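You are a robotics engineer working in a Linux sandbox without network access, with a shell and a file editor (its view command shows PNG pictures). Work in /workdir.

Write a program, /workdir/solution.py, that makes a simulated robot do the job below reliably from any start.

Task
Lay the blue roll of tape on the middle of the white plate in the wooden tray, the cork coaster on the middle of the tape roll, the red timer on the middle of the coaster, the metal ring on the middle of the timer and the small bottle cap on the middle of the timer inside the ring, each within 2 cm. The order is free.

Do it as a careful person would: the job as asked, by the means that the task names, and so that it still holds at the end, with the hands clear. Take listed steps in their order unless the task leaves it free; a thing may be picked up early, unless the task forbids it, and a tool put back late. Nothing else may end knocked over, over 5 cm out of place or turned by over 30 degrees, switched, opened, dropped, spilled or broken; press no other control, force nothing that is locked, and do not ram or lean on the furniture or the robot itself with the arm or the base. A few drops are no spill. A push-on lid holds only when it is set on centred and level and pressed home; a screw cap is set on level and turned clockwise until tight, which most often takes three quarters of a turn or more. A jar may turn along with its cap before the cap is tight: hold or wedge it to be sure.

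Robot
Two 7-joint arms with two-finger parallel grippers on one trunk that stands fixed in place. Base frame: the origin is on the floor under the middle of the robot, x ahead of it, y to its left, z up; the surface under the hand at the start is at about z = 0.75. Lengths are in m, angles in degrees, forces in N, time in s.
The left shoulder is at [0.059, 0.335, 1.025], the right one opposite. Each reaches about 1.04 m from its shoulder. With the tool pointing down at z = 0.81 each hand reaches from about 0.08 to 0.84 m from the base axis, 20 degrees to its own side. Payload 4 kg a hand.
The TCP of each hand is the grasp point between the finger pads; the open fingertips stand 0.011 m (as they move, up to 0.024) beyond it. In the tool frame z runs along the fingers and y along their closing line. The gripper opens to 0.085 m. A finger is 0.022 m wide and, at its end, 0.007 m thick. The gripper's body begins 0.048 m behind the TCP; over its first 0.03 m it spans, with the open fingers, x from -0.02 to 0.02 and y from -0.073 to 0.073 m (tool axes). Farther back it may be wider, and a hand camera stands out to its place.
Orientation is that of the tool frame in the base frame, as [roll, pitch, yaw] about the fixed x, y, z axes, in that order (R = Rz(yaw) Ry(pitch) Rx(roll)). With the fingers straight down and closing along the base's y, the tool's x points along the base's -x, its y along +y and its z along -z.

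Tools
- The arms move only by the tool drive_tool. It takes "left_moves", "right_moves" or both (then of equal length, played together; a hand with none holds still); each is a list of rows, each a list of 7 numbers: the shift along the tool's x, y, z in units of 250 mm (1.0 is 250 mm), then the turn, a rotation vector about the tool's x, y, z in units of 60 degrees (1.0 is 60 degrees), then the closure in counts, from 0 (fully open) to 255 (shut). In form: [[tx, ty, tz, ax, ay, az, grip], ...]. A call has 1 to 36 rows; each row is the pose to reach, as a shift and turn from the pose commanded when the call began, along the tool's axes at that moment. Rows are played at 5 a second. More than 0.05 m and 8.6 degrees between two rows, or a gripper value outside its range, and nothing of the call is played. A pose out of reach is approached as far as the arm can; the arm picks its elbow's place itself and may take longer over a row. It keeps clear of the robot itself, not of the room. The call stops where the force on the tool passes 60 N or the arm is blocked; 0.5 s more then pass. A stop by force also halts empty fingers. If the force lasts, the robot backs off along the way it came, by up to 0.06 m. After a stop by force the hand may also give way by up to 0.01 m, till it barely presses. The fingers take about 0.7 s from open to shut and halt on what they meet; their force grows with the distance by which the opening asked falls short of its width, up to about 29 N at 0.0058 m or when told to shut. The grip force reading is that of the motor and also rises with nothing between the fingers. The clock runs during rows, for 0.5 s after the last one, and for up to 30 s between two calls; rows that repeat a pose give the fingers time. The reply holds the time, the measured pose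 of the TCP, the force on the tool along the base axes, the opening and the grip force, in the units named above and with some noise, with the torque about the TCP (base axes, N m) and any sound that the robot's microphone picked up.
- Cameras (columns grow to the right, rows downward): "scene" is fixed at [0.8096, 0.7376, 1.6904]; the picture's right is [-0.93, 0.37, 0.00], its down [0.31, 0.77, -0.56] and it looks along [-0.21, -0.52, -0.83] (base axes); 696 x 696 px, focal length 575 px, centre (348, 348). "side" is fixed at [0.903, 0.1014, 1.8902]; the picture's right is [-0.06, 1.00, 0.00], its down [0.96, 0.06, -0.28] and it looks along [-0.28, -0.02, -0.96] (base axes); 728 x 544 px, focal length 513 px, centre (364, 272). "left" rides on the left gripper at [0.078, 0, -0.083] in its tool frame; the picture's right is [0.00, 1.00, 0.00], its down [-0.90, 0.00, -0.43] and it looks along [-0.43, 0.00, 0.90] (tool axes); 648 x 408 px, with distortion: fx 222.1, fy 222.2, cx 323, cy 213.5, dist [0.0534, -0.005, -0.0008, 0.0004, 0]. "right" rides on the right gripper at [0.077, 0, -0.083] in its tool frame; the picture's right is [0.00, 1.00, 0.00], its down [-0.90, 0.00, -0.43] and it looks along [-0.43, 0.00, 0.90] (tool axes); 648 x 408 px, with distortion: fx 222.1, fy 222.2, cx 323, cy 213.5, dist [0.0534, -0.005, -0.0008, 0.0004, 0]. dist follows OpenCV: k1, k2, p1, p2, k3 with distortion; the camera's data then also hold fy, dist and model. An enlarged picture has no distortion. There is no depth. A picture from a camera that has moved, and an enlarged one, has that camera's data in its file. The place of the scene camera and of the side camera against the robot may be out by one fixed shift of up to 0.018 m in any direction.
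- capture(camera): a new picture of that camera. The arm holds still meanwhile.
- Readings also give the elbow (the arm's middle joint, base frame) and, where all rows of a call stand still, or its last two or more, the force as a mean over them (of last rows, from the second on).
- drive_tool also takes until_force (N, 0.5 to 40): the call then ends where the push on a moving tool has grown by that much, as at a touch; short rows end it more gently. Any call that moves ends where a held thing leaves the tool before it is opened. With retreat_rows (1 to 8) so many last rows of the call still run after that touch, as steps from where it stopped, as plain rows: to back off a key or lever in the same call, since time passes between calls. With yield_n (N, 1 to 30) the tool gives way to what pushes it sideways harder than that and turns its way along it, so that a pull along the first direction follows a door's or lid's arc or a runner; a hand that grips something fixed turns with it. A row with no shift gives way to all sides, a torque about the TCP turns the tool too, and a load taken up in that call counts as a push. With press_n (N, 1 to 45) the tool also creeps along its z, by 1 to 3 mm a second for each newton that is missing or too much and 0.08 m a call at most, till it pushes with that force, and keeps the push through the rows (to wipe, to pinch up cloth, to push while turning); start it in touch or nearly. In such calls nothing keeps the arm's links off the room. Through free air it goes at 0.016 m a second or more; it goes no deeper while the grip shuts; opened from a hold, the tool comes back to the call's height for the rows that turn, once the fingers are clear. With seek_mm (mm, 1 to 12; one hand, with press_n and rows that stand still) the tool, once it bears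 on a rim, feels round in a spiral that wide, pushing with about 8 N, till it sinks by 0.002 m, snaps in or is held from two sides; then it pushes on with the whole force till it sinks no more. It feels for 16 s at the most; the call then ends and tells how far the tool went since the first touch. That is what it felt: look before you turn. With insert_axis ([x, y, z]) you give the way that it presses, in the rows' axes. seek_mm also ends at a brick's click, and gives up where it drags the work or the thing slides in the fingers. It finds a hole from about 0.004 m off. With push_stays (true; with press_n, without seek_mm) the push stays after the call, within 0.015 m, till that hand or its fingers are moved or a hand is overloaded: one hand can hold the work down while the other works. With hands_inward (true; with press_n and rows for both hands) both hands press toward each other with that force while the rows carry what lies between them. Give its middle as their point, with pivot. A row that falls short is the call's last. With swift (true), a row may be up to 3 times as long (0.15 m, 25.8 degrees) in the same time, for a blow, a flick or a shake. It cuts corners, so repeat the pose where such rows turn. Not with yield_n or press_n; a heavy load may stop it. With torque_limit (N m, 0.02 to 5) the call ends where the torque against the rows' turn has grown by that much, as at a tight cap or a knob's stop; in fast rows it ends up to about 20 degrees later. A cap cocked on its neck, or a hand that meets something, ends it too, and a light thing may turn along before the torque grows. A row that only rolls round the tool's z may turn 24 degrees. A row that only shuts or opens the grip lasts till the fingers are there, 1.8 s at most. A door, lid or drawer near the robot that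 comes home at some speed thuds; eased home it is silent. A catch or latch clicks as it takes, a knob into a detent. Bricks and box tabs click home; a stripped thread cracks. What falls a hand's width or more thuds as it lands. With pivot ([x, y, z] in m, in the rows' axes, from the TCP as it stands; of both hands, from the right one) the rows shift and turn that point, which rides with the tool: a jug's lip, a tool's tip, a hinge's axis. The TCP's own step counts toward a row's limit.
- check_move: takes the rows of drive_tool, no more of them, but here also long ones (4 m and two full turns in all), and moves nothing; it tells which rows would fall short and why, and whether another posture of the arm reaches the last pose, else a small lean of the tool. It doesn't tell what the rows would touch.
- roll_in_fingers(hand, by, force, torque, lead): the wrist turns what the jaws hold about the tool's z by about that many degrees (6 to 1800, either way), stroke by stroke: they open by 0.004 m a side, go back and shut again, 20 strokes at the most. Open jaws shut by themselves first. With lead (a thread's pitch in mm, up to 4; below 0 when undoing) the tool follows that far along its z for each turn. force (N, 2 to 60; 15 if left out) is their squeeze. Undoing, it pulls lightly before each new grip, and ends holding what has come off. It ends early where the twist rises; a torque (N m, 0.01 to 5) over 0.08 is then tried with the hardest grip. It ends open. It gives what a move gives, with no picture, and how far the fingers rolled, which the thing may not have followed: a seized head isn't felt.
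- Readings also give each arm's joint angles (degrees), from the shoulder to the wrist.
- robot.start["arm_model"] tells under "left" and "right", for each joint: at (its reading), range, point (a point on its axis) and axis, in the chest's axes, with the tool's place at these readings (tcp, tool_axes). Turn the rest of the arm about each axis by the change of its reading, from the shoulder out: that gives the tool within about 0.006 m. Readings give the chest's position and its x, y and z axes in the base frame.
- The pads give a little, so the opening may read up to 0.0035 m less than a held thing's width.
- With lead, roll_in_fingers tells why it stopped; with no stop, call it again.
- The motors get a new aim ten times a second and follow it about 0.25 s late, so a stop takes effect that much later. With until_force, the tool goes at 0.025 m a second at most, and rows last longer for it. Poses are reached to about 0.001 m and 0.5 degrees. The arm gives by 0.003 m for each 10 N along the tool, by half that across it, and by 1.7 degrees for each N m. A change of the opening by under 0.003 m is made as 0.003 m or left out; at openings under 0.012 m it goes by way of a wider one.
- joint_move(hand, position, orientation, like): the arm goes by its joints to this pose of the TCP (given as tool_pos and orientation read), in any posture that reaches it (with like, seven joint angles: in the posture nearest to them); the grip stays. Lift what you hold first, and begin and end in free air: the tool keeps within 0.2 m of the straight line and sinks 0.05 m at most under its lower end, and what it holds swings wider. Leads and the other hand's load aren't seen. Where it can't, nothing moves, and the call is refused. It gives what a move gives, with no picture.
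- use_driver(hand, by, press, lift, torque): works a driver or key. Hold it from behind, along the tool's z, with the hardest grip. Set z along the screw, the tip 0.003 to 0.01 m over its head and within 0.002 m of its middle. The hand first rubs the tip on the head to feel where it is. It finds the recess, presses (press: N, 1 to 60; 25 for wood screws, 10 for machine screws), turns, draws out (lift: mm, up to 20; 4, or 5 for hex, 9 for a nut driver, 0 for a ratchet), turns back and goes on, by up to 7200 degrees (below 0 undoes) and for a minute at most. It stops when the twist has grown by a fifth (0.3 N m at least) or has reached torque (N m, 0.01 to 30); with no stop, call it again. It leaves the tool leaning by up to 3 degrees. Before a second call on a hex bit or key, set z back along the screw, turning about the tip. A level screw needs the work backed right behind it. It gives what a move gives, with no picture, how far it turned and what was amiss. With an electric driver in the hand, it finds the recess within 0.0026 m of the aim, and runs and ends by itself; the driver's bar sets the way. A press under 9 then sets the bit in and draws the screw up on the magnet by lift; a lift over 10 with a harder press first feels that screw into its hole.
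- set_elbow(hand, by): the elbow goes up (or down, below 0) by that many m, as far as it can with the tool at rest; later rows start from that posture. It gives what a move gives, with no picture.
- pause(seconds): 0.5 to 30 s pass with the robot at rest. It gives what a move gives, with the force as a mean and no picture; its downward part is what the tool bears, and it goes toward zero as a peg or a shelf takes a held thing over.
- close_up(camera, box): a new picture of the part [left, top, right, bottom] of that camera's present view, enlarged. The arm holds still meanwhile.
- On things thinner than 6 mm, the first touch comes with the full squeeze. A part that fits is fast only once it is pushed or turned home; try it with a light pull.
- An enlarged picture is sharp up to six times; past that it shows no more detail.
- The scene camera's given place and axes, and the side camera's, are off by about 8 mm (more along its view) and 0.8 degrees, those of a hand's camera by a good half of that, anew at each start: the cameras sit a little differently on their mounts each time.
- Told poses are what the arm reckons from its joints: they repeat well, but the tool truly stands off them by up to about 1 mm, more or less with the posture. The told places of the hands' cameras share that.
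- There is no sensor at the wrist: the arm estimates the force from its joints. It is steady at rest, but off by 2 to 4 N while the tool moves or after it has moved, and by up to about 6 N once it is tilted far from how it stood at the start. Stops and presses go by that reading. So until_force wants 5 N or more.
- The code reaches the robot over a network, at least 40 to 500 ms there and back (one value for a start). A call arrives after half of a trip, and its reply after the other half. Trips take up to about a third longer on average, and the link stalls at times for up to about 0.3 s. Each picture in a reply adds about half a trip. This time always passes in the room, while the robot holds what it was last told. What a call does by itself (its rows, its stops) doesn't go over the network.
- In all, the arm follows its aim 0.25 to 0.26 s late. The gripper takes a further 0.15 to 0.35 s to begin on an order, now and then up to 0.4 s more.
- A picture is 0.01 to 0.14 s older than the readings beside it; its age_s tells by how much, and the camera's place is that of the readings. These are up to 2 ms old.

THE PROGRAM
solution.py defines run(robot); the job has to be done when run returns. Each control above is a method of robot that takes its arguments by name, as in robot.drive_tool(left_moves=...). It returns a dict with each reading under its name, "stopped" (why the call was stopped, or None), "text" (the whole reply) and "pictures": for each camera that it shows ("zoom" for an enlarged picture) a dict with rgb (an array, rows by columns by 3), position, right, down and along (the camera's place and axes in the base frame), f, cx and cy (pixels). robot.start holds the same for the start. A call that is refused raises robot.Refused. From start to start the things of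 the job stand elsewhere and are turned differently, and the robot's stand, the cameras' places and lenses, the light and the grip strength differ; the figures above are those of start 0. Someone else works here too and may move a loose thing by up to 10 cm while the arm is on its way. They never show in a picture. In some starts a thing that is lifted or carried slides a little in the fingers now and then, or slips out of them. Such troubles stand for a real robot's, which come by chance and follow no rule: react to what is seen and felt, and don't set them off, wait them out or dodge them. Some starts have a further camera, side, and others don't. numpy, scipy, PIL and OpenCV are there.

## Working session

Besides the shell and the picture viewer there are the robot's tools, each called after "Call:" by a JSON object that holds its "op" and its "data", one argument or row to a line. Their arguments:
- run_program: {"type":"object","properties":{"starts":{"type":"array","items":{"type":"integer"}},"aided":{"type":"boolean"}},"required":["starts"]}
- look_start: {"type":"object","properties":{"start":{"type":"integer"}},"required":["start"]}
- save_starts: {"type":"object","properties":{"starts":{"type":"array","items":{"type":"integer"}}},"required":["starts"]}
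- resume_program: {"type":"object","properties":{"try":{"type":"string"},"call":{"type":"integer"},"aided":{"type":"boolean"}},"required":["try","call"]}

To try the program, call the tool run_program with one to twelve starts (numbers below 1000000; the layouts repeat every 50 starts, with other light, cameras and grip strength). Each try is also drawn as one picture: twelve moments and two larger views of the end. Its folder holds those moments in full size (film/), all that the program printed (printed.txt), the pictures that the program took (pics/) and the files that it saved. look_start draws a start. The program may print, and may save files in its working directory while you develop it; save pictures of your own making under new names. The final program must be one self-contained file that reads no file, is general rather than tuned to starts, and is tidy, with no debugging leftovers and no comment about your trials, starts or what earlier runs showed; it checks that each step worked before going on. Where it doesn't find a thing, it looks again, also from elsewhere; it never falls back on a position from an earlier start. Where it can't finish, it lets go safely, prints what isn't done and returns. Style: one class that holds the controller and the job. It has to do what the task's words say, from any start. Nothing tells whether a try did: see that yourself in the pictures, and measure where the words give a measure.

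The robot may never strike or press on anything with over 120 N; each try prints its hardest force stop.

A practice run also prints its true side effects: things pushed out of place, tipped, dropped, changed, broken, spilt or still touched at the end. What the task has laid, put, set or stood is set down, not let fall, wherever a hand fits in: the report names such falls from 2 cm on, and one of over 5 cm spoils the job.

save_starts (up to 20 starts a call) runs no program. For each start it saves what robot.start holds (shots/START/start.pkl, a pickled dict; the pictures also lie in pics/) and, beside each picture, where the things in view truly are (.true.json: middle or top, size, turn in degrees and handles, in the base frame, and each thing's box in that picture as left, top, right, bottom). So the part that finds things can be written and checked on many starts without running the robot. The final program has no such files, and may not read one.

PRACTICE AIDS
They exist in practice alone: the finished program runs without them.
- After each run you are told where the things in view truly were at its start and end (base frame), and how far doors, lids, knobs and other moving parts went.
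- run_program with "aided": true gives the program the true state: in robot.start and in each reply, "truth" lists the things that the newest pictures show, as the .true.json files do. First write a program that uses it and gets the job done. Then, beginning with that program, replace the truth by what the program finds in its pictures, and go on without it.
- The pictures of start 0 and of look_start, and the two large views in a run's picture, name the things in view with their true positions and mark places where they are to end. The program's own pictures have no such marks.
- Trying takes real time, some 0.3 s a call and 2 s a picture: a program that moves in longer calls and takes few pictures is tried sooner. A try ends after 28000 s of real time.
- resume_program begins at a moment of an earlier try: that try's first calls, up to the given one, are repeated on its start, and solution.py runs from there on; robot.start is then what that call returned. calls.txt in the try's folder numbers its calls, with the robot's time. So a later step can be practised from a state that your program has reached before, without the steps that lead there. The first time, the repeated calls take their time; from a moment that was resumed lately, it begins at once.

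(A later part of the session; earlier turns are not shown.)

```bash
cd /workdir; grep -A45 -m1 "FORCED" runs/012_start4/log.txt | cut -c1-200; echo; for s in 11 12; do grep -B6 -m1 "out of reach" runs/012_start$s/log.txt | cut -c1-220; done
```

```text
FORCED tape wall [0.5891 0.2377 0.834 ]
PRINT Setback: the tape is not in the fingers
  #58 131 release/set_jaws l [0.5911, 0.2853, 0.8951] J[2, 28, -2, 105, -2, 28, 6] F[-0.4, -0.2, -0.1] w0.04  
  #59 133 rise/shift l [0.5907, 0.2852, 0.9501] J[2, 23, -2, 100, -1, 37, 5] F[-2.8, 0.4, -1.1] w0.04  
  #60 136 look_at/travel l [0.6829, 0.0249, 0.9494] J[24, 47, -4, 56, 4, 63, -2] F[-1.3, -1.1, -0.6] w0.0852  
  #61 137 look_at/travel l [0.6829, 0.0252, 0.9196] J[24, 48, -4, 59, 4, 58, -2] F[-2.7, -1.6, 0.4] w0.0852  
     v18 inspect/inspect/look_at plate ok sc 1.00 sh 1.00 gr -0.0 err 0.3 0.9 0.0 tilt None
     v18 inspect/inspect/look_at tape NO sc 0.00 sh 0.00 gr 0.0 err 122.2 -244.8 -14.5 tilt 35
STACK ['plate'] [] cpu 3
  #63 138 rise/shift l [0.6833, 0.0249, 0.9505] J[24, 47, -4, 55, 4, 63, -2] F[1.0, -1.1, -0.7] w0.0852  
  #64 143 look_at/travel l [0.5321, 0.4161, 0.9719] J[-62, 39, -46, 93, -15, 58, 97] F[-0.3, -1.6, 1.8] w0.0852  
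  #66 151 look_at/travel l [0.5081, 0.1683, 0.9718] J[88, 58, 89, 97, -26, 60, -57] F[-1.0, 0.4, 0.4] w0.0852  
  #68 154 look_at/travel l [0.5376, 0.2904, 1.0149] J[47, 21, 58, 98, -25, 57, 24] F[-0.2, -1.3, -1.5] w0.0852  
     seek 0.59 [0.5894 0.2484 0.7923] [-0.2958  0.4924  0.8186]
  #70 165 look_at/travel l [0.5505, 0.3531, 0.9506] J[-16, 32, 16, 97, -52, 71, 126] F[-1.4, 0.4, -0.2] w0.0852  
  #71 166 look_at/travel l [0.5502, 0.3529, 0.9202] J[-16, 35, 16, 99, -54, 68, 130] F[-1.5, -1.5, 0.4] w0.0852  
  #73 168 rise/shift l [0.5499, 0.3528, 0.9501] J[-16, 32, 16, 97, -52, 71, 126] F[-1.9, -2.0, 0.4] w0.0852  
  #74 174 look_at/travel l [0.5181, 0.1615, 0.9494] J[70, 36, 41, 99, -157, -53, 79] F[1.3, 0.1, 0.4] w0.0852  
  #75 175 look_at/travel l [0.5186, 0.1621, 0.9197] J[68, 38, 38, 100, -156, -49, 76] F[1.2, 1.2, 0.3] w0.0852  
  #77 176 rise/shift l [0.5191, 0.1622, 0.95] J[68, 35, 37, 98, -155, -53, 77] F[1.2, 0.5, 1.0] w0.0852  
  #78 180 look_at/travel l [0.5365, 0.2572, 0.9502] J[-6, 21, -20, 104, -168, -42, 170] F[-1.4, -1.1, 0.6] w0.0852  
  #79 181 look_at/travel l [0.5359, 0.2562, 0.9398] J[-6, 22, -20, 104, -168, -41, 170] F[0.7, -0.7, 0.0] w0.0852  
     seek 0.58 [0.5886 0.2489 0.7929] [-0.3066  0.4754  0.8246]
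     v24 sight/sight/look_at tape NO sc 0.64 sh 0.62 gr 4.4 err 0.4 -2.7 -29.5 tilt 35
SIGHT tape [0.591  0.285  0.8946] -> (array([0.5886, 0.2489, 0.7929]), array([-0.3066,  0.4754,  0.8246])) true [0.589 0.248 0.792] 35 err [-0.4  0.9  0.9]
CLASP tape ['left'] 0.018 0.039999999999999994 head -60 lean 30 roll -2 [0.6247 0.2794 0.808 ] land (-5, array([0.0014, 0.047 , 0.029 ]))
  #81 186 rise/shift l [0.5366, 0.2567, 0.9503] J[-10, 21, -24, 103, -166, -43, 168] F[1.0, 0.2, -1.6] w0.0852  
  #82 188 look_at/travel l [0.5469, 0.3305, 0.9492] J[-26, 24, -34, 103, -159, -44, 162] F[0.8, 0.3, 0.8] w0.0852  
  #83 189 look_at/travel l [0.5462, 0.331, 0.9497] J[-26, 24, -36, 102, -158, -44, 161] F[0.4, 0.2, 0.1] w0.0852  
     bare False [0.6  0.33 0.75]
  #85 191 look_at/travel l [0.516, 0.3302, 0.9503] J[-34, 23, -46, 107, -154, -44, 157] F[-0.1, -0.1, 0.0] w0.0852  
  #86 192 look_at/travel l [0.5158, 0.3303, 0.9499] J[-35, 23, -47, 107, -153, -44, 156] F[1.2, 0.3, -0.3] w0.0852  
     bare False [0.57 0.33 0.75]
  #88 195 look_at/travel l [0.5756, 0.3307, 0.9494] J[-34, 32, -51, 97, -144, -51, 151] F[-1.1, 0.4, -1.1] w0.0852  
  #89 196 look_at/travel l [0.5765, 0.3307, 0.95] J[-34, 33, -51, 97, -144, -51, 151] F[0.3, 0.7, -0.9] w0.0852  
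     bare False [0.63 0.33 0.75]
  #91 199 look_at/travel l [0.4564, 0.304, 0.95] J[-49, 22, -68, 117, -146, -44, 147] F[-1.6, -1.2, 1.0] w0.0852  
  #92 200 look_at/travel l [0.4567, 0.3036, 0.9499] J[-49, 22, -68, 117, -146, -44, 147] F[-2.0, -0.9, 1.7] w0.0852  
     bare False [0.51 0.3  0.75]
  #94 202 look_at/travel l [0.4862, 0.3308, 0.9497] J[-48, 25, -64, 112, -144, -46, 146] F[-2.9, -0.1, -0.4] w0.0852  
  #95 203 look_at/travel l [0.4861, 0.3308, 0.9497] J[-48, 25, -64, 112, -144, -46, 146] F[-2.9, -0.3, -0.5] w0.0852  
     bare False [0.54 0.33 0.75]
  #97 206 look_at/travel l [0.6063, 0.33, 0.9503] J[-33, 38, -56, 90, -138, -56, 148] F[-1.4, -0.8, 1.5] w0.0852  
  #98 207 look_at/travel l [0.6059, 0.3301, 0.9505] J[-34, 38, -56, 91, -138, -56, 148] F[-0.1, 0.4, 0.8] w0.0852  
     bare False [0.66 0.33 0.75]
  #100 210 look_at/travel l [0.427, 0.2785, 0.9497] J[-53, 20, -75, 121, -147, -42, 147] F[-1.9, 0.2, -1.5] w0.0852  

  #256 542 rise/shift l [0.7478, 0.3295, 0.9496] J[-32, 56, -71, 78, -106, -58, 136] F[1.2, -0.9, 0.1] w0.0559  
  #257 545 look_at/travel l [0.678, 0.1257, 0.9978] J[-9, 56, -75, 61, -119, -82, 149] F[1.1, 0.5, 1.9] w0.0851  
     v63 inspect/inspect/look_at plate ok sc 1.00 sh 1.00 gr -0.0 err -1.1 -1.0 0.0 tilt None
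     v63 inspect/inspect/look_at cap NO sc 0.00 sh 0.18 gr 0.4 err -44.4 -239.4 47.0 tilt 0
     v63 inspect/inspect/look_at timer ok sc 0.91 sh 1.00 gr -0.7 err -1.2 -0.1 0.0 tilt 0
STACK ['plate', 'tape', 'coaster', 'timer'] [1.3, 1.0, 3.4] cpu 26
  #259 548 look_at/travel l [0.6779, 0.3002, 0.9837] J[-36, 84, -123, 79, -90, -95, 176] F[1.2, -1.1, 0.9] w0.0851  ['left hand out of reach, approached as far as the arm can: row 7 (row 7: joint 7 at its end (1 is at th
STACK ['plate', 'tape', 'coaster'] [2.6, 0.5] cpu 55
  #334 635 rise/shift r [0.6788, -0.1869, 0.9497] J[2, 40, -21, 71, 17, 56, -10] F[-0.6, 1.2, -0.5] w0.0853  
  #335 638 look_at/travel r [0.4284, -0.101, 0.9702] J[84, 29, 37, 103, 27, 59, -110] F[0.2, 0.1, -1.0] w0.0853  
  #337 646 look_at/travel r [0.4956, -0.3408, 0.9706] J[0, 30, 40, 102, 126, -83, -43] F[-1.9, 2.6, -0.2] w0.0853  
  #339 649 look_at/travel r [0.4796, -0.2159, 1.0149] J[77, 25, 87, 106, 145, -61, -143] F[-0.6, 0.6, -0.6] w0.0853  
     seek 0.61 [ 0.4914 -0.203   0.7852] [-0.0399 -0.0183  0.999 ]
  #341 658 look_at/travel r [0.4184, -0.1393, 0.9581] J[78, 104, 156, 115, 108, -117, -175] F[-2.3, 0.9, -0.5] w0.0853  ['right hand out of reach, approached as far as the arm can: row 11 (row 11: joint 6, 7 at its end (
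```

```bash
cd /workdir; grep -h "FORCED\|SIGHT\|CLASP\|PRINT\|bare\|CHECK" runs/012_start{5,11,12}/log.txt | sed -e 's/array//g' -e 's/  */ /g' | cut -c1-230 | uniq
```

```text
FORCED tape wall [0.4826 0.1892 0.834 ]
PRINT Setback: the tape is not in the fingers
SIGHT tape [0.5164 0.2226 0.8938] -> (([0.4689, 0.2007, 0.7625]), ([0., 0., 1.])) true [0.469 0.201 0.762] 0 err [-0.1 -0.3 0.5]
FORCED timer wall [ 0.5123 -0.1713 0.834 ]
PRINT Setback: the timer is not in the fingers
SIGHT timer [ 0.5118 -0.1716 0.8934] -> (([ 0.3629, -0.1669, 0.7822]), ([-0.9988, -0.0212, 0.0449])) true [ 0.382 -0.167 0.781] 90 err [-5.2 0.4 0.6]
CLASP timer ['left'] 0.062 0.08399999999999999 head 1 lean 50 roll -1 [ 0.3552 -0.1672 0.7886] land (-30, ([0.005 , 0. , 0.0437]))
 bare False [ 0.39 -0.18 0.75]
 bare False [ 0.39 -0.15 0.75]
 bare False [ 0.39 -0.21 0.75]
 bare False [ 0.39 -0.12 0.75]
 bare False [ 0.42 -0.18 0.75]
 bare False [ 0.42 -0.15 0.75]
 bare False [ 0.42 -0.21 0.75]
 bare False [ 0.42 -0.12 0.75]
 bare True [ 0.39 -0.09 0.75]
FORCED cap wall [0.7038 0.1603 0.8529]
PRINT Setback: the cap is not in the fingers
SIGHT cap [0.697 0.1624 0.9105] -> (([0.7039, 0.1424, 0.7655]), ([0., 0., 1.])) true [0.703 0.143 0.765] 180 err [ 0.9 -0.6 0.5]
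FORCED ring wall [0.5963 0.1901 0.8592]
PRINT Setback: the ring is not in the fingers
SIGHT ring [0.591 0.1918 0.9183] -> None true [0.914 0.263 0.772] 90 err None
SIGHT ring [0.965 0.251 0.75 ] -> (([1.0019, 0.3244, 0.8371]), ([ 0.8333, -0.0334, 0.5518])) true [0.914 0.263 0.772] 90 err [87.9 61.4 65.1]
CLASP ring ['left'] 0.046 0.068 head -1 lean 60 roll -2 [0.9905 0.3244 0.8436] land (-30, ([0.0066, 0. , 0.0358]))
 bare True [0.69 0.3 0.75]
PRINT Setback: the ring is not in the fingers
SIGHT ring [0.9908 0.3246 0.8453] -> (([1.0062, 0.2779, 0.8334]), ([ 0.8148, -0.0191, 0.5794])) true [0.914 0.263 0.772] 90 err [92.2 14.9 61.4]
CLASP ring ['left'] 0.046 0.068 head -1 lean 60 roll -1 [0.9948 0.2778 0.84 ] land (-30, ([ 0.0066, -0. , 0.0361]))
 bare True [0.69 0.27 0.75]
PRINT Setback: the ring is not in the fingers
SIGHT ring [0.9954 0.2781 0.8518] -> (([1.0011, 0.3102, 0.8385]), ([ 0.8487, -0.0193, 0.5285])) true [0.914 0.263 0.772] 90 err [87.1 47.2 66.5]
CLASP ring ['left'] 0.046 0.068 head -1 lean 60 roll -1 [0.9897 0.3102 0.845 ] land (-30, ([ 0.0066, -0. , 0.0354]))
 bare True [0.69 0.3 0.75]
PRINT Setback: the ring is not in the fingers
SIGHT ring [0.9899 0.31 0.8464] -> (([1.0062, 0.2622, 0.8339]), ([ 0.8211, -0.0129, 0.5707])) true [0.914 0.263 0.772] 90 err [92.2 -0.8 61.9]
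CLASP ring ['left'] 0.046 0.068 head -0 lean 60 roll -1 [0.9948 0.2622 0.8405] land (-30, ([0.0066, 0. , 0.036 ]))
 bare True [0.69 0.27 0.75]
PRINT Setback: a pose was out of reach
PRINT While letting go: a pose was out of reach
SIGHT ring [1.0062 0.2622 0.8339] -> (([1.0067, 0.3061, 0.8356]), ([ 0.8454, -0.0164, 0.5338])) true [0.914 0.263 0.772] 90 err [92.7 43.1 63.6]
CLASP ring ['left'] 0.046 0.068 head -1 lean 60 roll -1 [0.9954 0.3061 0.8422] land (-30, ([0.0066, 0. , 0.0355]))
 bare True [0.69 0.3 0.75]
PRINT Setback: the ring is not in the fingers
PRINT Not done: ring
FORCED tape wall [0.6291 0.3098 0.834 ]
PRINT Setback: the tape is not in the fingers
SIGHT tape [0.619 0.3559 0.8932] -> (([0.6303, 0.3157, 0.8182]), ([-0.1334, -0.1146, 0.9844])) true [0.63 0.316 0.818] 11 err [ 0.3 -0.3 0.2]
CLASP tape ['left'] 0.018 0.039999999999999994 head 15 lean 20 roll -4 [0.6377 0.268 0.8296] land (10, ([-0.0028, -0.047 , 0.0291]))
 bare True [0.63 0.45 0.75]
FORCED timer wall [ 0.6644 -0.1413 0.834 ]
PRINT Setback: the timer is not in the fingers
SIGHT timer [ 0.6598 -0.1427 0.8954] -> (([ 0.6772, -0.2111, 0.7807]), ([-0.0153, -0.9937, 0.1112])) true [ 0.675 -0.191 0.781] 90 err [ 2.4 -6.2 -1.9]
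CLASP timer ['right'] 0.062 0.08399999999999999 head 89 lean 50 roll 1 [ 0.677 -0.2188 0.7871] land (-25, ([0.0042, 0. , 0.0446]))
 bare False [ 0.69 -0.21 0.75]
 bare False [ 0.66 -0.21 0.75]
 bare False [ 0.66 -0.24 0.75]
 bare False [ 0.63 -0.21 0.75]
 bare False [ 0.63 -0.24 0.75]
 bare False [ 0.63 -0.27 0.75]
 bare True [ 0.6 -0.21 0.75]
FORCED cap wall [0.7551 0.3288 0.851 ]
PRINT Setback: the cap is not in the fingers
PRINT Setback: a pose was out of reach
PRINT Not done: cap, ring
PRINT Setback: the tape is not in the fingers
SIGHT tape [0.5273 0.2212 0.8637] -> (([0.4801, 0.2149, 0.7661]), ([ 0.13 , -0.0489, 0.9903])) true [0.481 0.216 0.762] 0 err [-0.9 -1.1 4.1]
CLASP tape ['left'] 0.018 0.039999999999999994 head -15 lean 10 roll -1 [0.4652 0.17 0.7813] land (20, ([-0.0055, -0.047 , 0.0295]))
 bare False [0.48 0.21 0.75]
 bare False [0.48 0.24 0.75]
 bare False [0.51 0.21 0.75]
 bare False [0.45 0.21 0.75]
 bare False [0.48 0.18 0.75]
 bare False [0.45 0.24 0.75]
 bare False [0.51 0.18 0.75]
 bare False [0.45 0.18 0.75]
 bare False [0.54 0.21 0.75]
 bare False [0.42 0.21 0.75]
 bare False [0.48 0.15 0.75]
 bare False [0.42 0.24 0.75]
 bare False [0.54 0.18 0.75]
 bare False [0.42 0.18 0.75]
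 bare False [0.51 0.15 0.75]
 bare False [0.45 0.15 0.75]
 bare False [0.54 0.15 0.75]
 bare False [0.42 0.15 0.75]
 bare False [0.57 0.21 0.75]
 bare False [0.39 0.21 0.75]
 bare False [0.39 0.24 0.75]
 bare False [0.48 0.12 0.75]
 bare False [0.57 0.18 0.75]
 bare False [0.39 0.18 0.75]
 bare False [0.45 0.12 0.75]
 bare False [0.57 0.15 0.75]
 bare False [0.39 0.15 0.75]
 bare False [0.42 0.12 0.75]
 bare False [0.6 0.18 0.75]
 bare False [0.45 0.09 0.75]
 bare False [0.39 0.12 0.75]
 bare False [0.6 0.15 0.75]
 bare False [0.42 0.09 0.75]
 bare True [0.63 0.18 0.75]
PRINT Setback: the timer is not in the fingers
SIGHT timer [ 0.5896 -0.3361 0.864 ] -> (([ 0.4618, -0.3619, 0.7813]), ([-0.9999, 0.0105, 0.0082])) true [ 0.478 -0.36 0.781] 90 err [-2.2 -2.1 0.2]
CLASP timer ['left'] 0.062 0.08399999999999999 head -0 lean 50 roll 16 [ 0.4541 -0.3601 0.7875] land (-30, ([ 0.005 , -0. , 0.0446]))
 bare True [ 0.42 -0.21 0.75]
PRINT Setback: the timer is not in the fingers
PRINT Setback: a pose was out of reach
PRINT Not done: timer, cap, ring
```

```bash
cd /workdir/dev; wc -l main.py; sed -n 1,420p main.py
```

```text
1226 main.py
"""Stacks the tape roll, coaster, timer, cap and ring on the middle of the plate in the tray.

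Every thing is round, so it is found by matching its outline in the pictures of the hand
cameras, which are first calibrated on the plate. One hand carries the tape, timer, cap and
ring. The coaster is wider than a gripper opens, so both hands pinch it between the backs of
their fingers. The stack is looked over after every step, and what isn't right is done again.
A thing that has slipped is sought from several sides and stood on the table, however it fell.

A thing's place ("spot") is the middle of its underside, in the base frame.
"""
from collections import namedtuple
from itertools import chain, product

import cv2
import numpy as np
from scipy.optimize import least_squares
from scipy.spatial.transform import Rotation

UP = np.array([0.0, 0.0, 1.0])
TABLE = 0.75
TABLE_MIDDLE = np.array([0.6, 0.0, TABLE])
TABLE_SPAN = np.array([0.4, 0.8])
TRAY_HALF, TRAY_WALL = np.array([0.155, 0.23]), 0.012
TRAY_FLOOR, TRAY_RIM, TRAY_TOP = TABLE + 0.009, TABLE + 0.046, TABLE + 0.062
PLATE_FLOOR = 0.006

SIDES = {'left': 1, 'right': -1}
OPEN = 0.0853
WRIST = 0.3095                               # from the TCP back to the middle of the wrist
REACH = (0.29, 0.712)                        # from the shoulder to the middle of the wrist
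CAMERA = np.array([0.078, 0.0, -0.083])      # in the tool frame
SIGHT = np.array([-0.259, 0.0, 0.966])       # a line of sight that passes clear of the fingers
READY_JOINTS = [-17, 20, 0, 85, 0, 75, 0]
TRAVEL_HEIGHT, LOOK_HEIGHT = TABLE + 0.2, TABLE + 0.17
HOVER = 0.1

# outline: (radius, height) of the level circles whose hull shows in the thing's tint, the main one first.
# depth: how far inward from that circle the tint must hold.
# slack: how far off the middle of its support the thing may lie before it is laid again.
Thing = namedtuple('Thing', 'radius height tint outline depth support slack')
THINGS = {
    'plate': Thing(0.100, 0.020, 'pale', [(0.100, 0.020)], 0.025, None, None),
    'tape': Thing(0.056, 0.025, 'blue', [(0.056, 0.025), (0.056, 0.0)], 0.009, 'plate', 0.009),
    'coaster': Thing(0.050, 0.006, 'tan', [(0.050, 0.006), (0.050, 0.003)], 0.022, 'tape', 0.009),
    'timer': Thing(0.031, 0.0625, 'red', [(0.0305, 0.048), (0.0275, 0.057), (0.02, 0.0625)], 0.01, 'coaster', 0.01),
    'cap': Thing(0.016, 0.013, 'blue', [(0.0155, 0.012), (0.0155, 0.005)], 0.01, 'timer', 0.005),
    'ring': Thing(0.023, 0.028, 'rim', [(0.021, 0.028)], 0.003, 'timer', 0.009),
}
ORDER = list(THINGS)

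# How a thing looks from any side. edges: (radius, height, 1 if on the outer wall, which way the end
# there faces) of the circles that show as edges, the outer wall's ends first; core: circles in the tint.
Look = namedtuple('Look', 'edges tint core')
LOOKS = {
    'tape': Look([(0.056, 0, 1, -1), (0.056, 0.025, 1, 1), (0.04, 0, 0, -1), (0.04, 0.025, 0, 1)],
                 'blue', [(0.048, 0), (0.048, 0.025)]),
    'timer': Look([(0.03, 0, 1, -1), (0.031, 0.048, 1, 1), (0.031, 0.034, 1, 0)], 'red', [(0.022, 0.057)]),
    'cap': Look([(0.016, 0, 1, -1), (0.016, 0.013, 1, 1)], 'blue', [(0.01, 0.0065)]),
    'ring': Look([(0.0225, 0, 1, -1), (0.0225, 0.028, 1, 1)], 'shine', [(0.0215, 0), (0.0215, 0.014), (0.0215, 0.028)]),
}

# width: between the pads; opening: on the way in and out; tip: the fingertips' height over the
# thing's underside; aside: of the TCP from the thing's axis; lean: the one liked best. The small
# things are held leaning, which puts the camera straight over them.
Jaws = namedtuple('Jaws', 'width opening tip aside lean')
JAWS = {
    'tape': Jaws(0.018, 0.040, 0.004, 0.047, 10),
    'coaster': Jaws(OPEN, OPEN, 0.0008, 0.0996, 15),
    'timer': Jaws(0.062, OPEN, 0.010, 0.0, 10),
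    'cap': Jaws(0.032, 0.056, 0.002, 0.0, 30),
    'ring': Jaws(0.046, 0.070, 0.005, 0.0, 30),
}
SPREAD, PINCH = 0.01, -0.004                 # of each hand from the coaster's edge
SLIDE_OPENING = 0.02

# hands: to which side of the thing each hand stands; pick, place: headings in degrees.
Grip = namedtuple('Grip', 'name hands width lean pick place')
# A grip on a thing that lies any way. way: along which the hand comes in; landing: the hand's lean
# and the TCP's offset from the thing's spot, at heading 0, for setting it down.
Clasp = namedtuple('Clasp', 'name hands width opening pose way landing')


class Setback(Exception):
    """A step didn't work out; the job goes on from what is seen next."""


# ---------------------------------------------------------------- geometry

def rays(count):
    angles = np.arange(count) * 2 * np.pi / count
    return np.column_stack([np.cos(angles), np.sin(angles), np.zeros(count)])


def unit(vectors):
    return vectors / np.linalg.norm(vectors, axis=-1, keepdims=True)


def apart(a, b):
    """The level distance between two places."""
    return np.linalg.norm((a - b)[..., :2], axis=-1)


def at_height(spot, z):
    return np.array([spot[0], spot[1], z])


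def stance(heading, lean):
    """Tool axes with the fingers down, leaning ahead along the heading, and the camera in front."""
    return Rotation.from_euler('yz', [-lean, heading], degrees=True).as_matrix() * [1, -1, -1]


def heading_of(axes):
    return np.degrees(np.arctan2(axes[0, 1], -axes[1, 1]))


def fingertip(width):
    """How far the fingertips stand beyond the TCP at this opening."""
    return np.interp(width, [0.0184, 0.0354, 0.0452, 0.0653, OPEN], [0.024, 0.0227, 0.0213, 0.0174, 0.0106])


def loft(front, back):
    """Points that fill the solid between two rectangles, each given as (x range, y range, z)."""
    ends = [list(product(np.linspace(*xs, 4), np.linspace(*ys, 4), [z])) for xs, ys, z in (front, back)]
    return np.vstack(np.linspace(*ends, 5))


def gripper_parts(width):
    """The convex parts of the fingers and the palm, in the tool frame."""
    tip, half = fingertip(width), width / 2
    pad = loft(((-0.011, 0.011), (half, half + 0.007), tip), ((-0.012, 0.012), (half, half + 0.012), tip - 0.036))
    link = loft(((-0.015, 0.015), (half, half + 0.016), tip - 0.038),
                ((-0.02, 0.02), (0.008, 0.056 + 0.2 * width), -0.066))
    palm = loft(((-0.026, 0.026), (-0.03, 0.03), -0.056), ((-0.04, 0.04), (-0.04, 0.04), -0.085))
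    return [pad, link, pad * [1, -1, 1], link * [1, -1, 1], palm]


def hand_points(width):
    """Points that fill the whole hand, in the tool frame."""
    boxes = [((-0.02, 0.02), (-0.073, 0.073), -0.048, -0.078), ((0.064, 0.1), (-0.014, 0.014), -0.076, -0.11),
             ((-0.065, -0.04), (-0.02, 0.02), -0.068, -0.12), ((-0.046, 0.046), (-0.046, 0.046), -0.09, -0.16)]
    return np.vstack(gripper_parts(width) + [loft((xs, ys, a), (xs, ys, b)) for xs, ys, a, b in boxes])


def solid(thing, spot):
    """Points around the thing standing at spot."""
    return np.vstack([spot + (thing.radius + 0.002) * rays(16) + z * UP for z in np.linspace(0, thing.height, 5)])


def stack_level(name):
    """The height of the thing's underside on the stack."""
    support = THINGS[name].support
    return TRAY_FLOOR + PLATE_FLOOR if support == 'plate' else stack_level(support) + THINGS[support].height


def half_height(thing, axis):
    """How far the thing reaches below or above its middle when its axis points that way."""
    return thing.radius * np.hypot(axis[0], axis[1]) + thing.height / 2 * abs(axis[2])


def hold(grip, spot, heading, gap=SPREAD):
    """The pose of each hand for a thing at spot. The gap counts only where two hands pinch it."""
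    jaws, axes, ahead = JAWS[grip.name], stance(heading, grip.lean), stance(heading, 0)[:, 0]
    if len(grip.hands) == 2:
        behind, aside = np.interp(grip.lean, [0, 15], [0.011, 0.003]), jaws.aside + gap
    else:
        behind, aside = np.interp(grip.lean, [0, 40], [0.011, 0.003]), jaws.aside
    lowest_corner = spot - behind * ahead + jaws.tip * UP
    middle = lowest_corner + axes @ [0.011, 0, -fingertip(jaws.width)]
    return {hand: (middle - side * aside * axes[:, 1], axes) for hand, side in grip.hands.items()}


def closing_lines(name, middle, axis):
    """Where the pads can meet a thing that lies any way: the point, the closing line and the width."""
    jaws, across = JAWS[name], Rotation.align_vectors([axis], [UP])[0].apply(rays(24))
    sides = (1, -1) if jaws.aside else (0,)
    lines = [(middle + side * jaws.aside * line, line, jaws.width) for line in across for side in sides]
    if not jaws.aside:
        lines += [(middle, line, THINGS[name].height) for line in (axis, -axis)]
    return [entry for entry in lines if abs(entry[1][2]) < 0.65]


def margin(body):
    """The room that points of the hand need, which grows from the fingertips back."""
    return 0.001 + 0.08 * (body[:, 2].max() - body[:, 2])


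def lean_cost(lean):
    return ((lean - 13) / 42) ** 4


def best_landing(name, middle, axis, body):
    """How to set down a thing whose middle and axis are given in the tool frame: a cost and the landing.

    It has to end upright or settle so by itself; failing that, it is laid on its side for another go.
    """
    thing, options = THINGS[name], [(np.inf, None)]
    safe = 0.65 * np.degrees(np.arctan2(thing.radius, thing.height / 2))
    for lean in range(-40, 61, 5):
        axes = stance(0, lean)
        upward = axes[2] @ axis
        tilt = np.degrees(np.arccos(np.clip(upward if name == 'timer' else abs(upward), -1, 1)))
        offset = half_height(thing, axes @ axis) * UP - axes @ middle
        if (offset[2] + body @ axes[2] > margin(body)).all():
            if tilt < safe or abs(tilt - 90) < 8:
                options.append(((3 * (tilt / safe) ** 1.5 if tilt < safe else 9) + lean_cost(lean), (lean, offset)))
    return min(options, key=lambda option: option[0])


def course(start, end, arch):
    """The poses of the hands as a function of the share of the way; two hands turn about their middle."""
    middles = [np.mean([poses[hand][0] for hand in end], axis=0) for poses in (start, end)]

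    def poses_at(share):
        poses = {}
        for hand in end:
            (p0, axes0), (p1, axes1) = start[hand], end[hand]
            turn = Rotation.from_matrix(axes0.T @ axes1).as_rotvec()
            axes = axes0 @ Rotation.from_rotvec(share * turn).as_matrix()
            offset = (1 - share) * (p0 - middles[0]) @ axes0 + share * (p1 - middles[1]) @ axes1
            middle = (1 - share) * middles[0] + share * middles[1] + 4 * share * (1 - share) * arch * UP
            poses[hand] = middle + axes @ offset, axes
        return poses
    return poses_at


def difference(pose, other):
    """The shift (m) and the turn (degrees) from one pose to another, along the first one's axes."""
    return (other[0] - pose[0]) @ pose[1], Rotation.from_matrix(pose[1].T @ other[1]).as_rotvec(degrees=True)


# ---------------------------------------------------------------- vision

# Colour measures, scaled so that a thing lies above 1 and stands out from its ground by 1 or more.
TINTS = {
    'blue': lambda r, g, b: (b - r) / (r + g + b + 30) / 0.15,
    'red': lambda r, g, b: ((r - g) / (r + g + b + 30) - 0.12) / 0.12,
    'tan': lambda r, g, b: np.log1p(np.maximum(np.minimum(r, 1.45 * g) - 0.75 * b, 0) / 25) / 0.5,
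    'pale': lambda r, g, b: np.log1p(b / 20) / 0.5,
    'rim': lambda r, g, b: np.log1p(np.minimum(np.minimum(r, g), b) / 10) / 0.2,
    'shine': lambda r, g, b: (4 * np.minimum(np.minimum(r, g), b) - 2 * np.maximum(r, b)) / g.mean() - 1.2,
}


def project(view, points):
    """The pixel columns and rows of points in the base frame; those beside or behind the camera fall off the picture."""
    local = (points - view['position']) @ view['axes']
    depth = np.maximum(local[..., 2], 0.4 * np.sqrt(local[..., 0] ** 2 + local[..., 1] ** 2) + 1e-6)
    x, y = local[..., 0] / depth, local[..., 1] / depth
    k1, k2, p1, p2, k3 = view.get('dist', np.zeros(5))
    r2 = x * x + y * y
    gain = 1 + r2 * (k1 + r2 * (k2 + r2 * k3))
    x, y = x * gain + 2 * p1 * x * y + p2 * (r2 + 2 * x * x), y * gain + p1 * (r2 + 2 * y * y) + 2 * p2 * x * y
    return view['cx'] - 0.5 + view['f'] * x, view['cy'] - 0.5 + view.get('fy', view['f']) * y


def tinted(view, tint, z):
    """The view with an image of the tint, blanked where the view's known solids hide the height z."""
    image = TINTS[tint](*cv2.split(cv2.GaussianBlur(view['rgb'].astype(np.float32), (0, 0), 0.6)))
    for part in view['hidden']:
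        over = part[part[:, 2] > z - 0.005]
        if len(over):
            cv2.fillConvexPoly(image, cv2.convexHull(np.column_stack(project(view, over)).astype(np.int32)), np.nan)
    return dict(view, image=image)


def sample(view, points):
    """What a tinted view shows at a 2-D array of points; NaN where they are hidden or out of view."""
    columns, rows = project(view, points)
    return cv2.remap(view['image'], columns.astype(np.float32), rows.astype(np.float32),
                     cv2.INTER_LINEAR, borderValue=np.nan)


def level_grid(centre, counts, step):
    xs, ys = (np.arange(-count, count + 1) * step for count in counts)
    return centre + np.stack(np.broadcast_arrays(xs[:, None], ys, 0), axis=-1)


def scan(view, thing, centre, span):
    """The best match of the thing's outline within span of centre, at that level: its score and spot."""
    view = tinted(view, thing.tint, centre[2] + thing.outline[0][1])
    step, band = (0.001, 0.003) if thing.tint == 'rim' else (0.002, max(0.004, thing.radius ** 2))
    counts, pad = (np.ones(2) * span / step).astype(int), int((thing.radius + band) / step) + 2
    grid = level_grid(centre, counts + pad, step)
    layers = [(radius, sample(view, grid + height * UP)) for radius, height in thing.outline]

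    def along(ray, offset):
        shifts = [(pad + np.round(ray * (radius + offset) / step).astype(int), layer) for radius, layer in layers]
        return [layer[i:i + 2 * counts[0] + 1, j:j + 2 * counts[1] + 1] for (i, j, _), layer in shifts]

    total = seen = 0
    for ray in rays(24):
        inside, outside = along(ray, -band)[0], np.min(along(ray, band), axis=0)
        if thing.tint == 'rim':
            rim = along(ray, 0)[0]
            contrast = (np.clip(rim - inside, -1, 1) + np.clip(rim - outside, -0.3, 1)) / 2
        else:
            contrast = np.clip(np.minimum(inside, along(ray, -thing.depth)[0]) - np.maximum(outside, 0), 0, 1)
        total, seen = total + np.nan_to_num(contrast), seen + np.isfinite(contrast)
    score = cv2.GaussianBlur(total / np.maximum(seen, 14), (0, 0), 0.7)
    best = np.unravel_index(score.argmax(), score.shape)
    return score[best], grid[pad:, pad:][best]


def trace(view, thing, spot, reach):
    """Seeks the thing's edge across the outline that it would have at spot.

    Gives, for each ray in view, the expected point, the ray, how far out the edge lies and whether it is clear.
    """
    ways, step = rays(90), 0.0003
    radii, heights = np.array(thing.outline).T
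    sight = spot - view['position']
    outermost = np.argmax(((ways @ sight)[:, None] + radii) / -(sight[2] + heights), axis=1)
    expected = spot + ways * radii[outermost, None] + UP * heights[outermost, None]
    lag = int(max(1.5 * np.linalg.norm(sight) / view['f'], 0.0012) / step)
    offsets = np.arange(-int(reach / step) - lag, int(reach / step) + lag + 1) * step
    profile = sample(view, expected[:, None] + ways[:, None] * offsets[:, None])
    seen = np.isfinite(profile).all(axis=1)
    inner, middle, outer = profile[seen, :-2 * lag], profile[seen, lag:-lag], profile[seen, 2 * lag:]
    response = middle - (inner + outer) / 2 if thing.tint == 'rim' else (inner - outer) * (inner > 0)
    strength = response.max(axis=1)
    weight = np.maximum(response - 0.7 * strength[:, None], 1e-9)
    weight *= np.abs(np.arange(weight.shape[1]) - response.argmax(axis=1)[:, None]) <= lag
    return expected[seen], ways[seen], weight @ offsets[lag:-lag] / weight.sum(axis=1), strength > 0.4


def fit(view, thing, spot):
    """Fits the outline to the edge near spot.

    Gives the better spot, the share of the outline that fits, the error in its radius and the edge's points.
    """
    view = tinted(view, thing.tint, spot[2] + thing.outline[0][1])
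    spot, grown = spot.copy(), 0.0
    for reach in (0.006, 0.004, 0.002):
        sized = thing._replace(outline=[(radius + grown, height) for radius, height in thing.outline])
        points, ways, offsets, clear = trace(view, sized, spot, reach)
        slopes, change = ways + UP, np.zeros(3)
        for limit in np.linspace(1.5 * reach, reach / 2, 6):
            weight = clear * np.maximum(1 - ((offsets - slopes @ change) / limit) ** 2, 0) ** 2
            change = np.linalg.solve(slopes.T * weight @ slopes + np.diag([0.1, 0.1, 5]), slopes.T * weight @ offsets)
        spot[:2] += change[:2]
        grown += change[2]
    good = weight > 0
    return spot, good.sum() / max(len(good), 45), grown, (points + ways * offsets[:, None])[good]


def edge_field(view):
    """An image of a tinted view's edges: along each, a unit vector at twice the angle across it."""
    shade = cv2.GaussianBlur(np.log(view['rgb'].astype(np.float32) + 12), (0, 0), 0.7)
    field = ((cv2.Sobel(shade, -1, 1, 0) + 1j * cv2.Sobel(shade, -1, 0, 1)) ** 2).sum(axis=2)
    field /= cv2.dilate(np.abs(field), np.ones((5, 5))) + 0.06
    return np.dstack([field.real, field.imag]) + 0 * view['image'][..., None]


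def likeness(view, field, name, middles, axes):
    """For many guesses at how a thing lies: how well its edges match the view's, and how well its tint does."""
    thing, look, ways = THINGS[name], LOOKS[name], rays(16)
    sight = unit(view['position'] - middles)
    side = unit(np.cross(axes, sight))
    frames = np.stack([np.cross(side, axes), side, axes], axis=1)
    spots = (middles - thing.height / 2 * axes)[:, None]
    facing = frames @ sight[..., None]

    radius, height = look.edges[1][:2]
    flanks = np.array([(0, y, z) for y in (-radius, radius) for z in np.array([1, 3, 5]) * height / 6])
    points = spots + np.vstack([r * ways + h * UP for r, h, _, _ in look.edges] + [flanks]) @ frames
    steps = np.vstack([r * np.cross(UP, ways) * np.pi / 8 for r, *_ in look.edges] + [[height / 3 * UP] * 6]) @ frames
    shown = [np.maximum(wall * facing[:, 0] * ways[:, 0], end * facing[:, 2]) > 0 for _, _, wall, end in look.edges]
    across, down = np.subtract(project(view, points + 0.1 * steps), project(view, points))
    weight = np.hypot(across, down) * np.hstack(shown + [np.ones((len(middles), 6))])
    angle, seen = 2 * np.arctan2(down, across), sample(dict(view, image=field), points)
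    match = -weight * (seen[..., 0] * np.cos(angle) + seen[..., 1] * np.sin(angle))
    edges = np.nansum(match, axis=1) / np.maximum((weight * np.isfinite(match)).sum(axis=1), 0.7 * weight.sum(axis=1))

    core = spots + np.vstack([r * rays(12) + h * UP for r, h in look.core]) @ frames
    topmost = np.exp(4 * (core[..., 2] - spots[..., 2]) / thing.radius)
    return edges, np.average(np.nan_to_num(np.clip(sample(view, core), 0, 1)), axis=1, weights=topmost)


def seek(views, name, near, span):
    """The best match of a thing that lies any way within span of near: its score, its middle and its axis.

    Breeds guesses from the best ones so far, with ever less scatter and on ever sharper edges.
    """
    views = [tinted(view, LOOKS[name].tint, TABLE) for view in views]
    fields, chance = [edge_field(view) for view in views], np.random.default_rng(0)
    count = int(np.clip(np.prod(span) / 1.5e-8, 20000, 150000))
    middles, axes = near + chance.uniform(-1, 1, (count, 3)) * span, unit(chance.normal(size=(count, 3)))
    for scatter, kept in zip(np.geomspace(0.005, 0.0004, 12), np.geomspace(count / 60, 20, 12).astype(int)):
        blur = max(scatter / 0.002, 0.5)
        blurred = [cv2.GaussianBlur(field, (0, 0), blur) * float(np.hypot(1, blur)) for field in fields]
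        edges, tint = np.hstack([
            np.mean([likeness(view, field, name, middles[k:k + 4000], axes[k:k + 4000])
                     for view, field in zip(views, blurred)], axis=0) for k in range(0, len(middles), 4000)])
        scores = (edges + 0.2) * np.minimum(2.5 * tint, 1) - 0.2
        parents = np.tile(np.argsort(-scores)[:kept], 10)
        shifts, turns = chance.normal(size=(2, len(parents), 3)) * scatter * (np.arange(len(parents)) >= kept)[:, None]
        middles, axes = middles[parents] + shifts, unit(axes[parents] + turns / THINGS[name].radius)
    return scores.max(), middles[0], axes[0]


def fit_tray(view, plate):
    """The middle and the axes of the tray around the plate."""
    edges = [(side * TRAY_HALF[k] * np.eye(3)[k] + along * TRAY_HALF[1 - k] * np.eye(3)[1 - k], side * np.eye(3)[k])
             for k, side, along in product((0, 1), (-1, 1), np.linspace(-0.9, 0.9, 10))]
    points, outward = np.array(edges).transpose(1, 0, 2)
    view, middle, yaw = tinted(view, 'tan', TRAY_RIM), at_height(plate, TRAY_RIM), 0
    for count, step, turns in ((7, 0.018, np.arange(-90, 90, 6)), (5, 0.003, np.arange(-5, 6))):
        middles, matches = level_grid(middle, (count, count), step).reshape(-1, 1, 3), []
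        for turn in yaw + turns:
            axes = Rotation.from_euler('z', turn, degrees=True).as_matrix()
            inside, outside = (middles + (points + sign * (step + 0.002) * outward) @ axes.T for sign in (-1, 1))
            ground = np.minimum(sample(view, outside), sample(view, outside - (TRAY_RIM - TABLE) * UP))
            score = np.nansum(np.clip(sample(view, inside) - ground, 0, 1), axis=1)
            matches.append((score.max(), turn, middles[score.argmax(), 0]))
        _, yaw, middle = max(matches, key=lambda match: match[0])
    return middle, Rotation.from_euler('z', yaw, degrees=True).as_matrix()


def fit_mount(sightings, plate):
    """How a camera sits off its told place (shift and turn, in its own axes), from views of the plate's rim.
```

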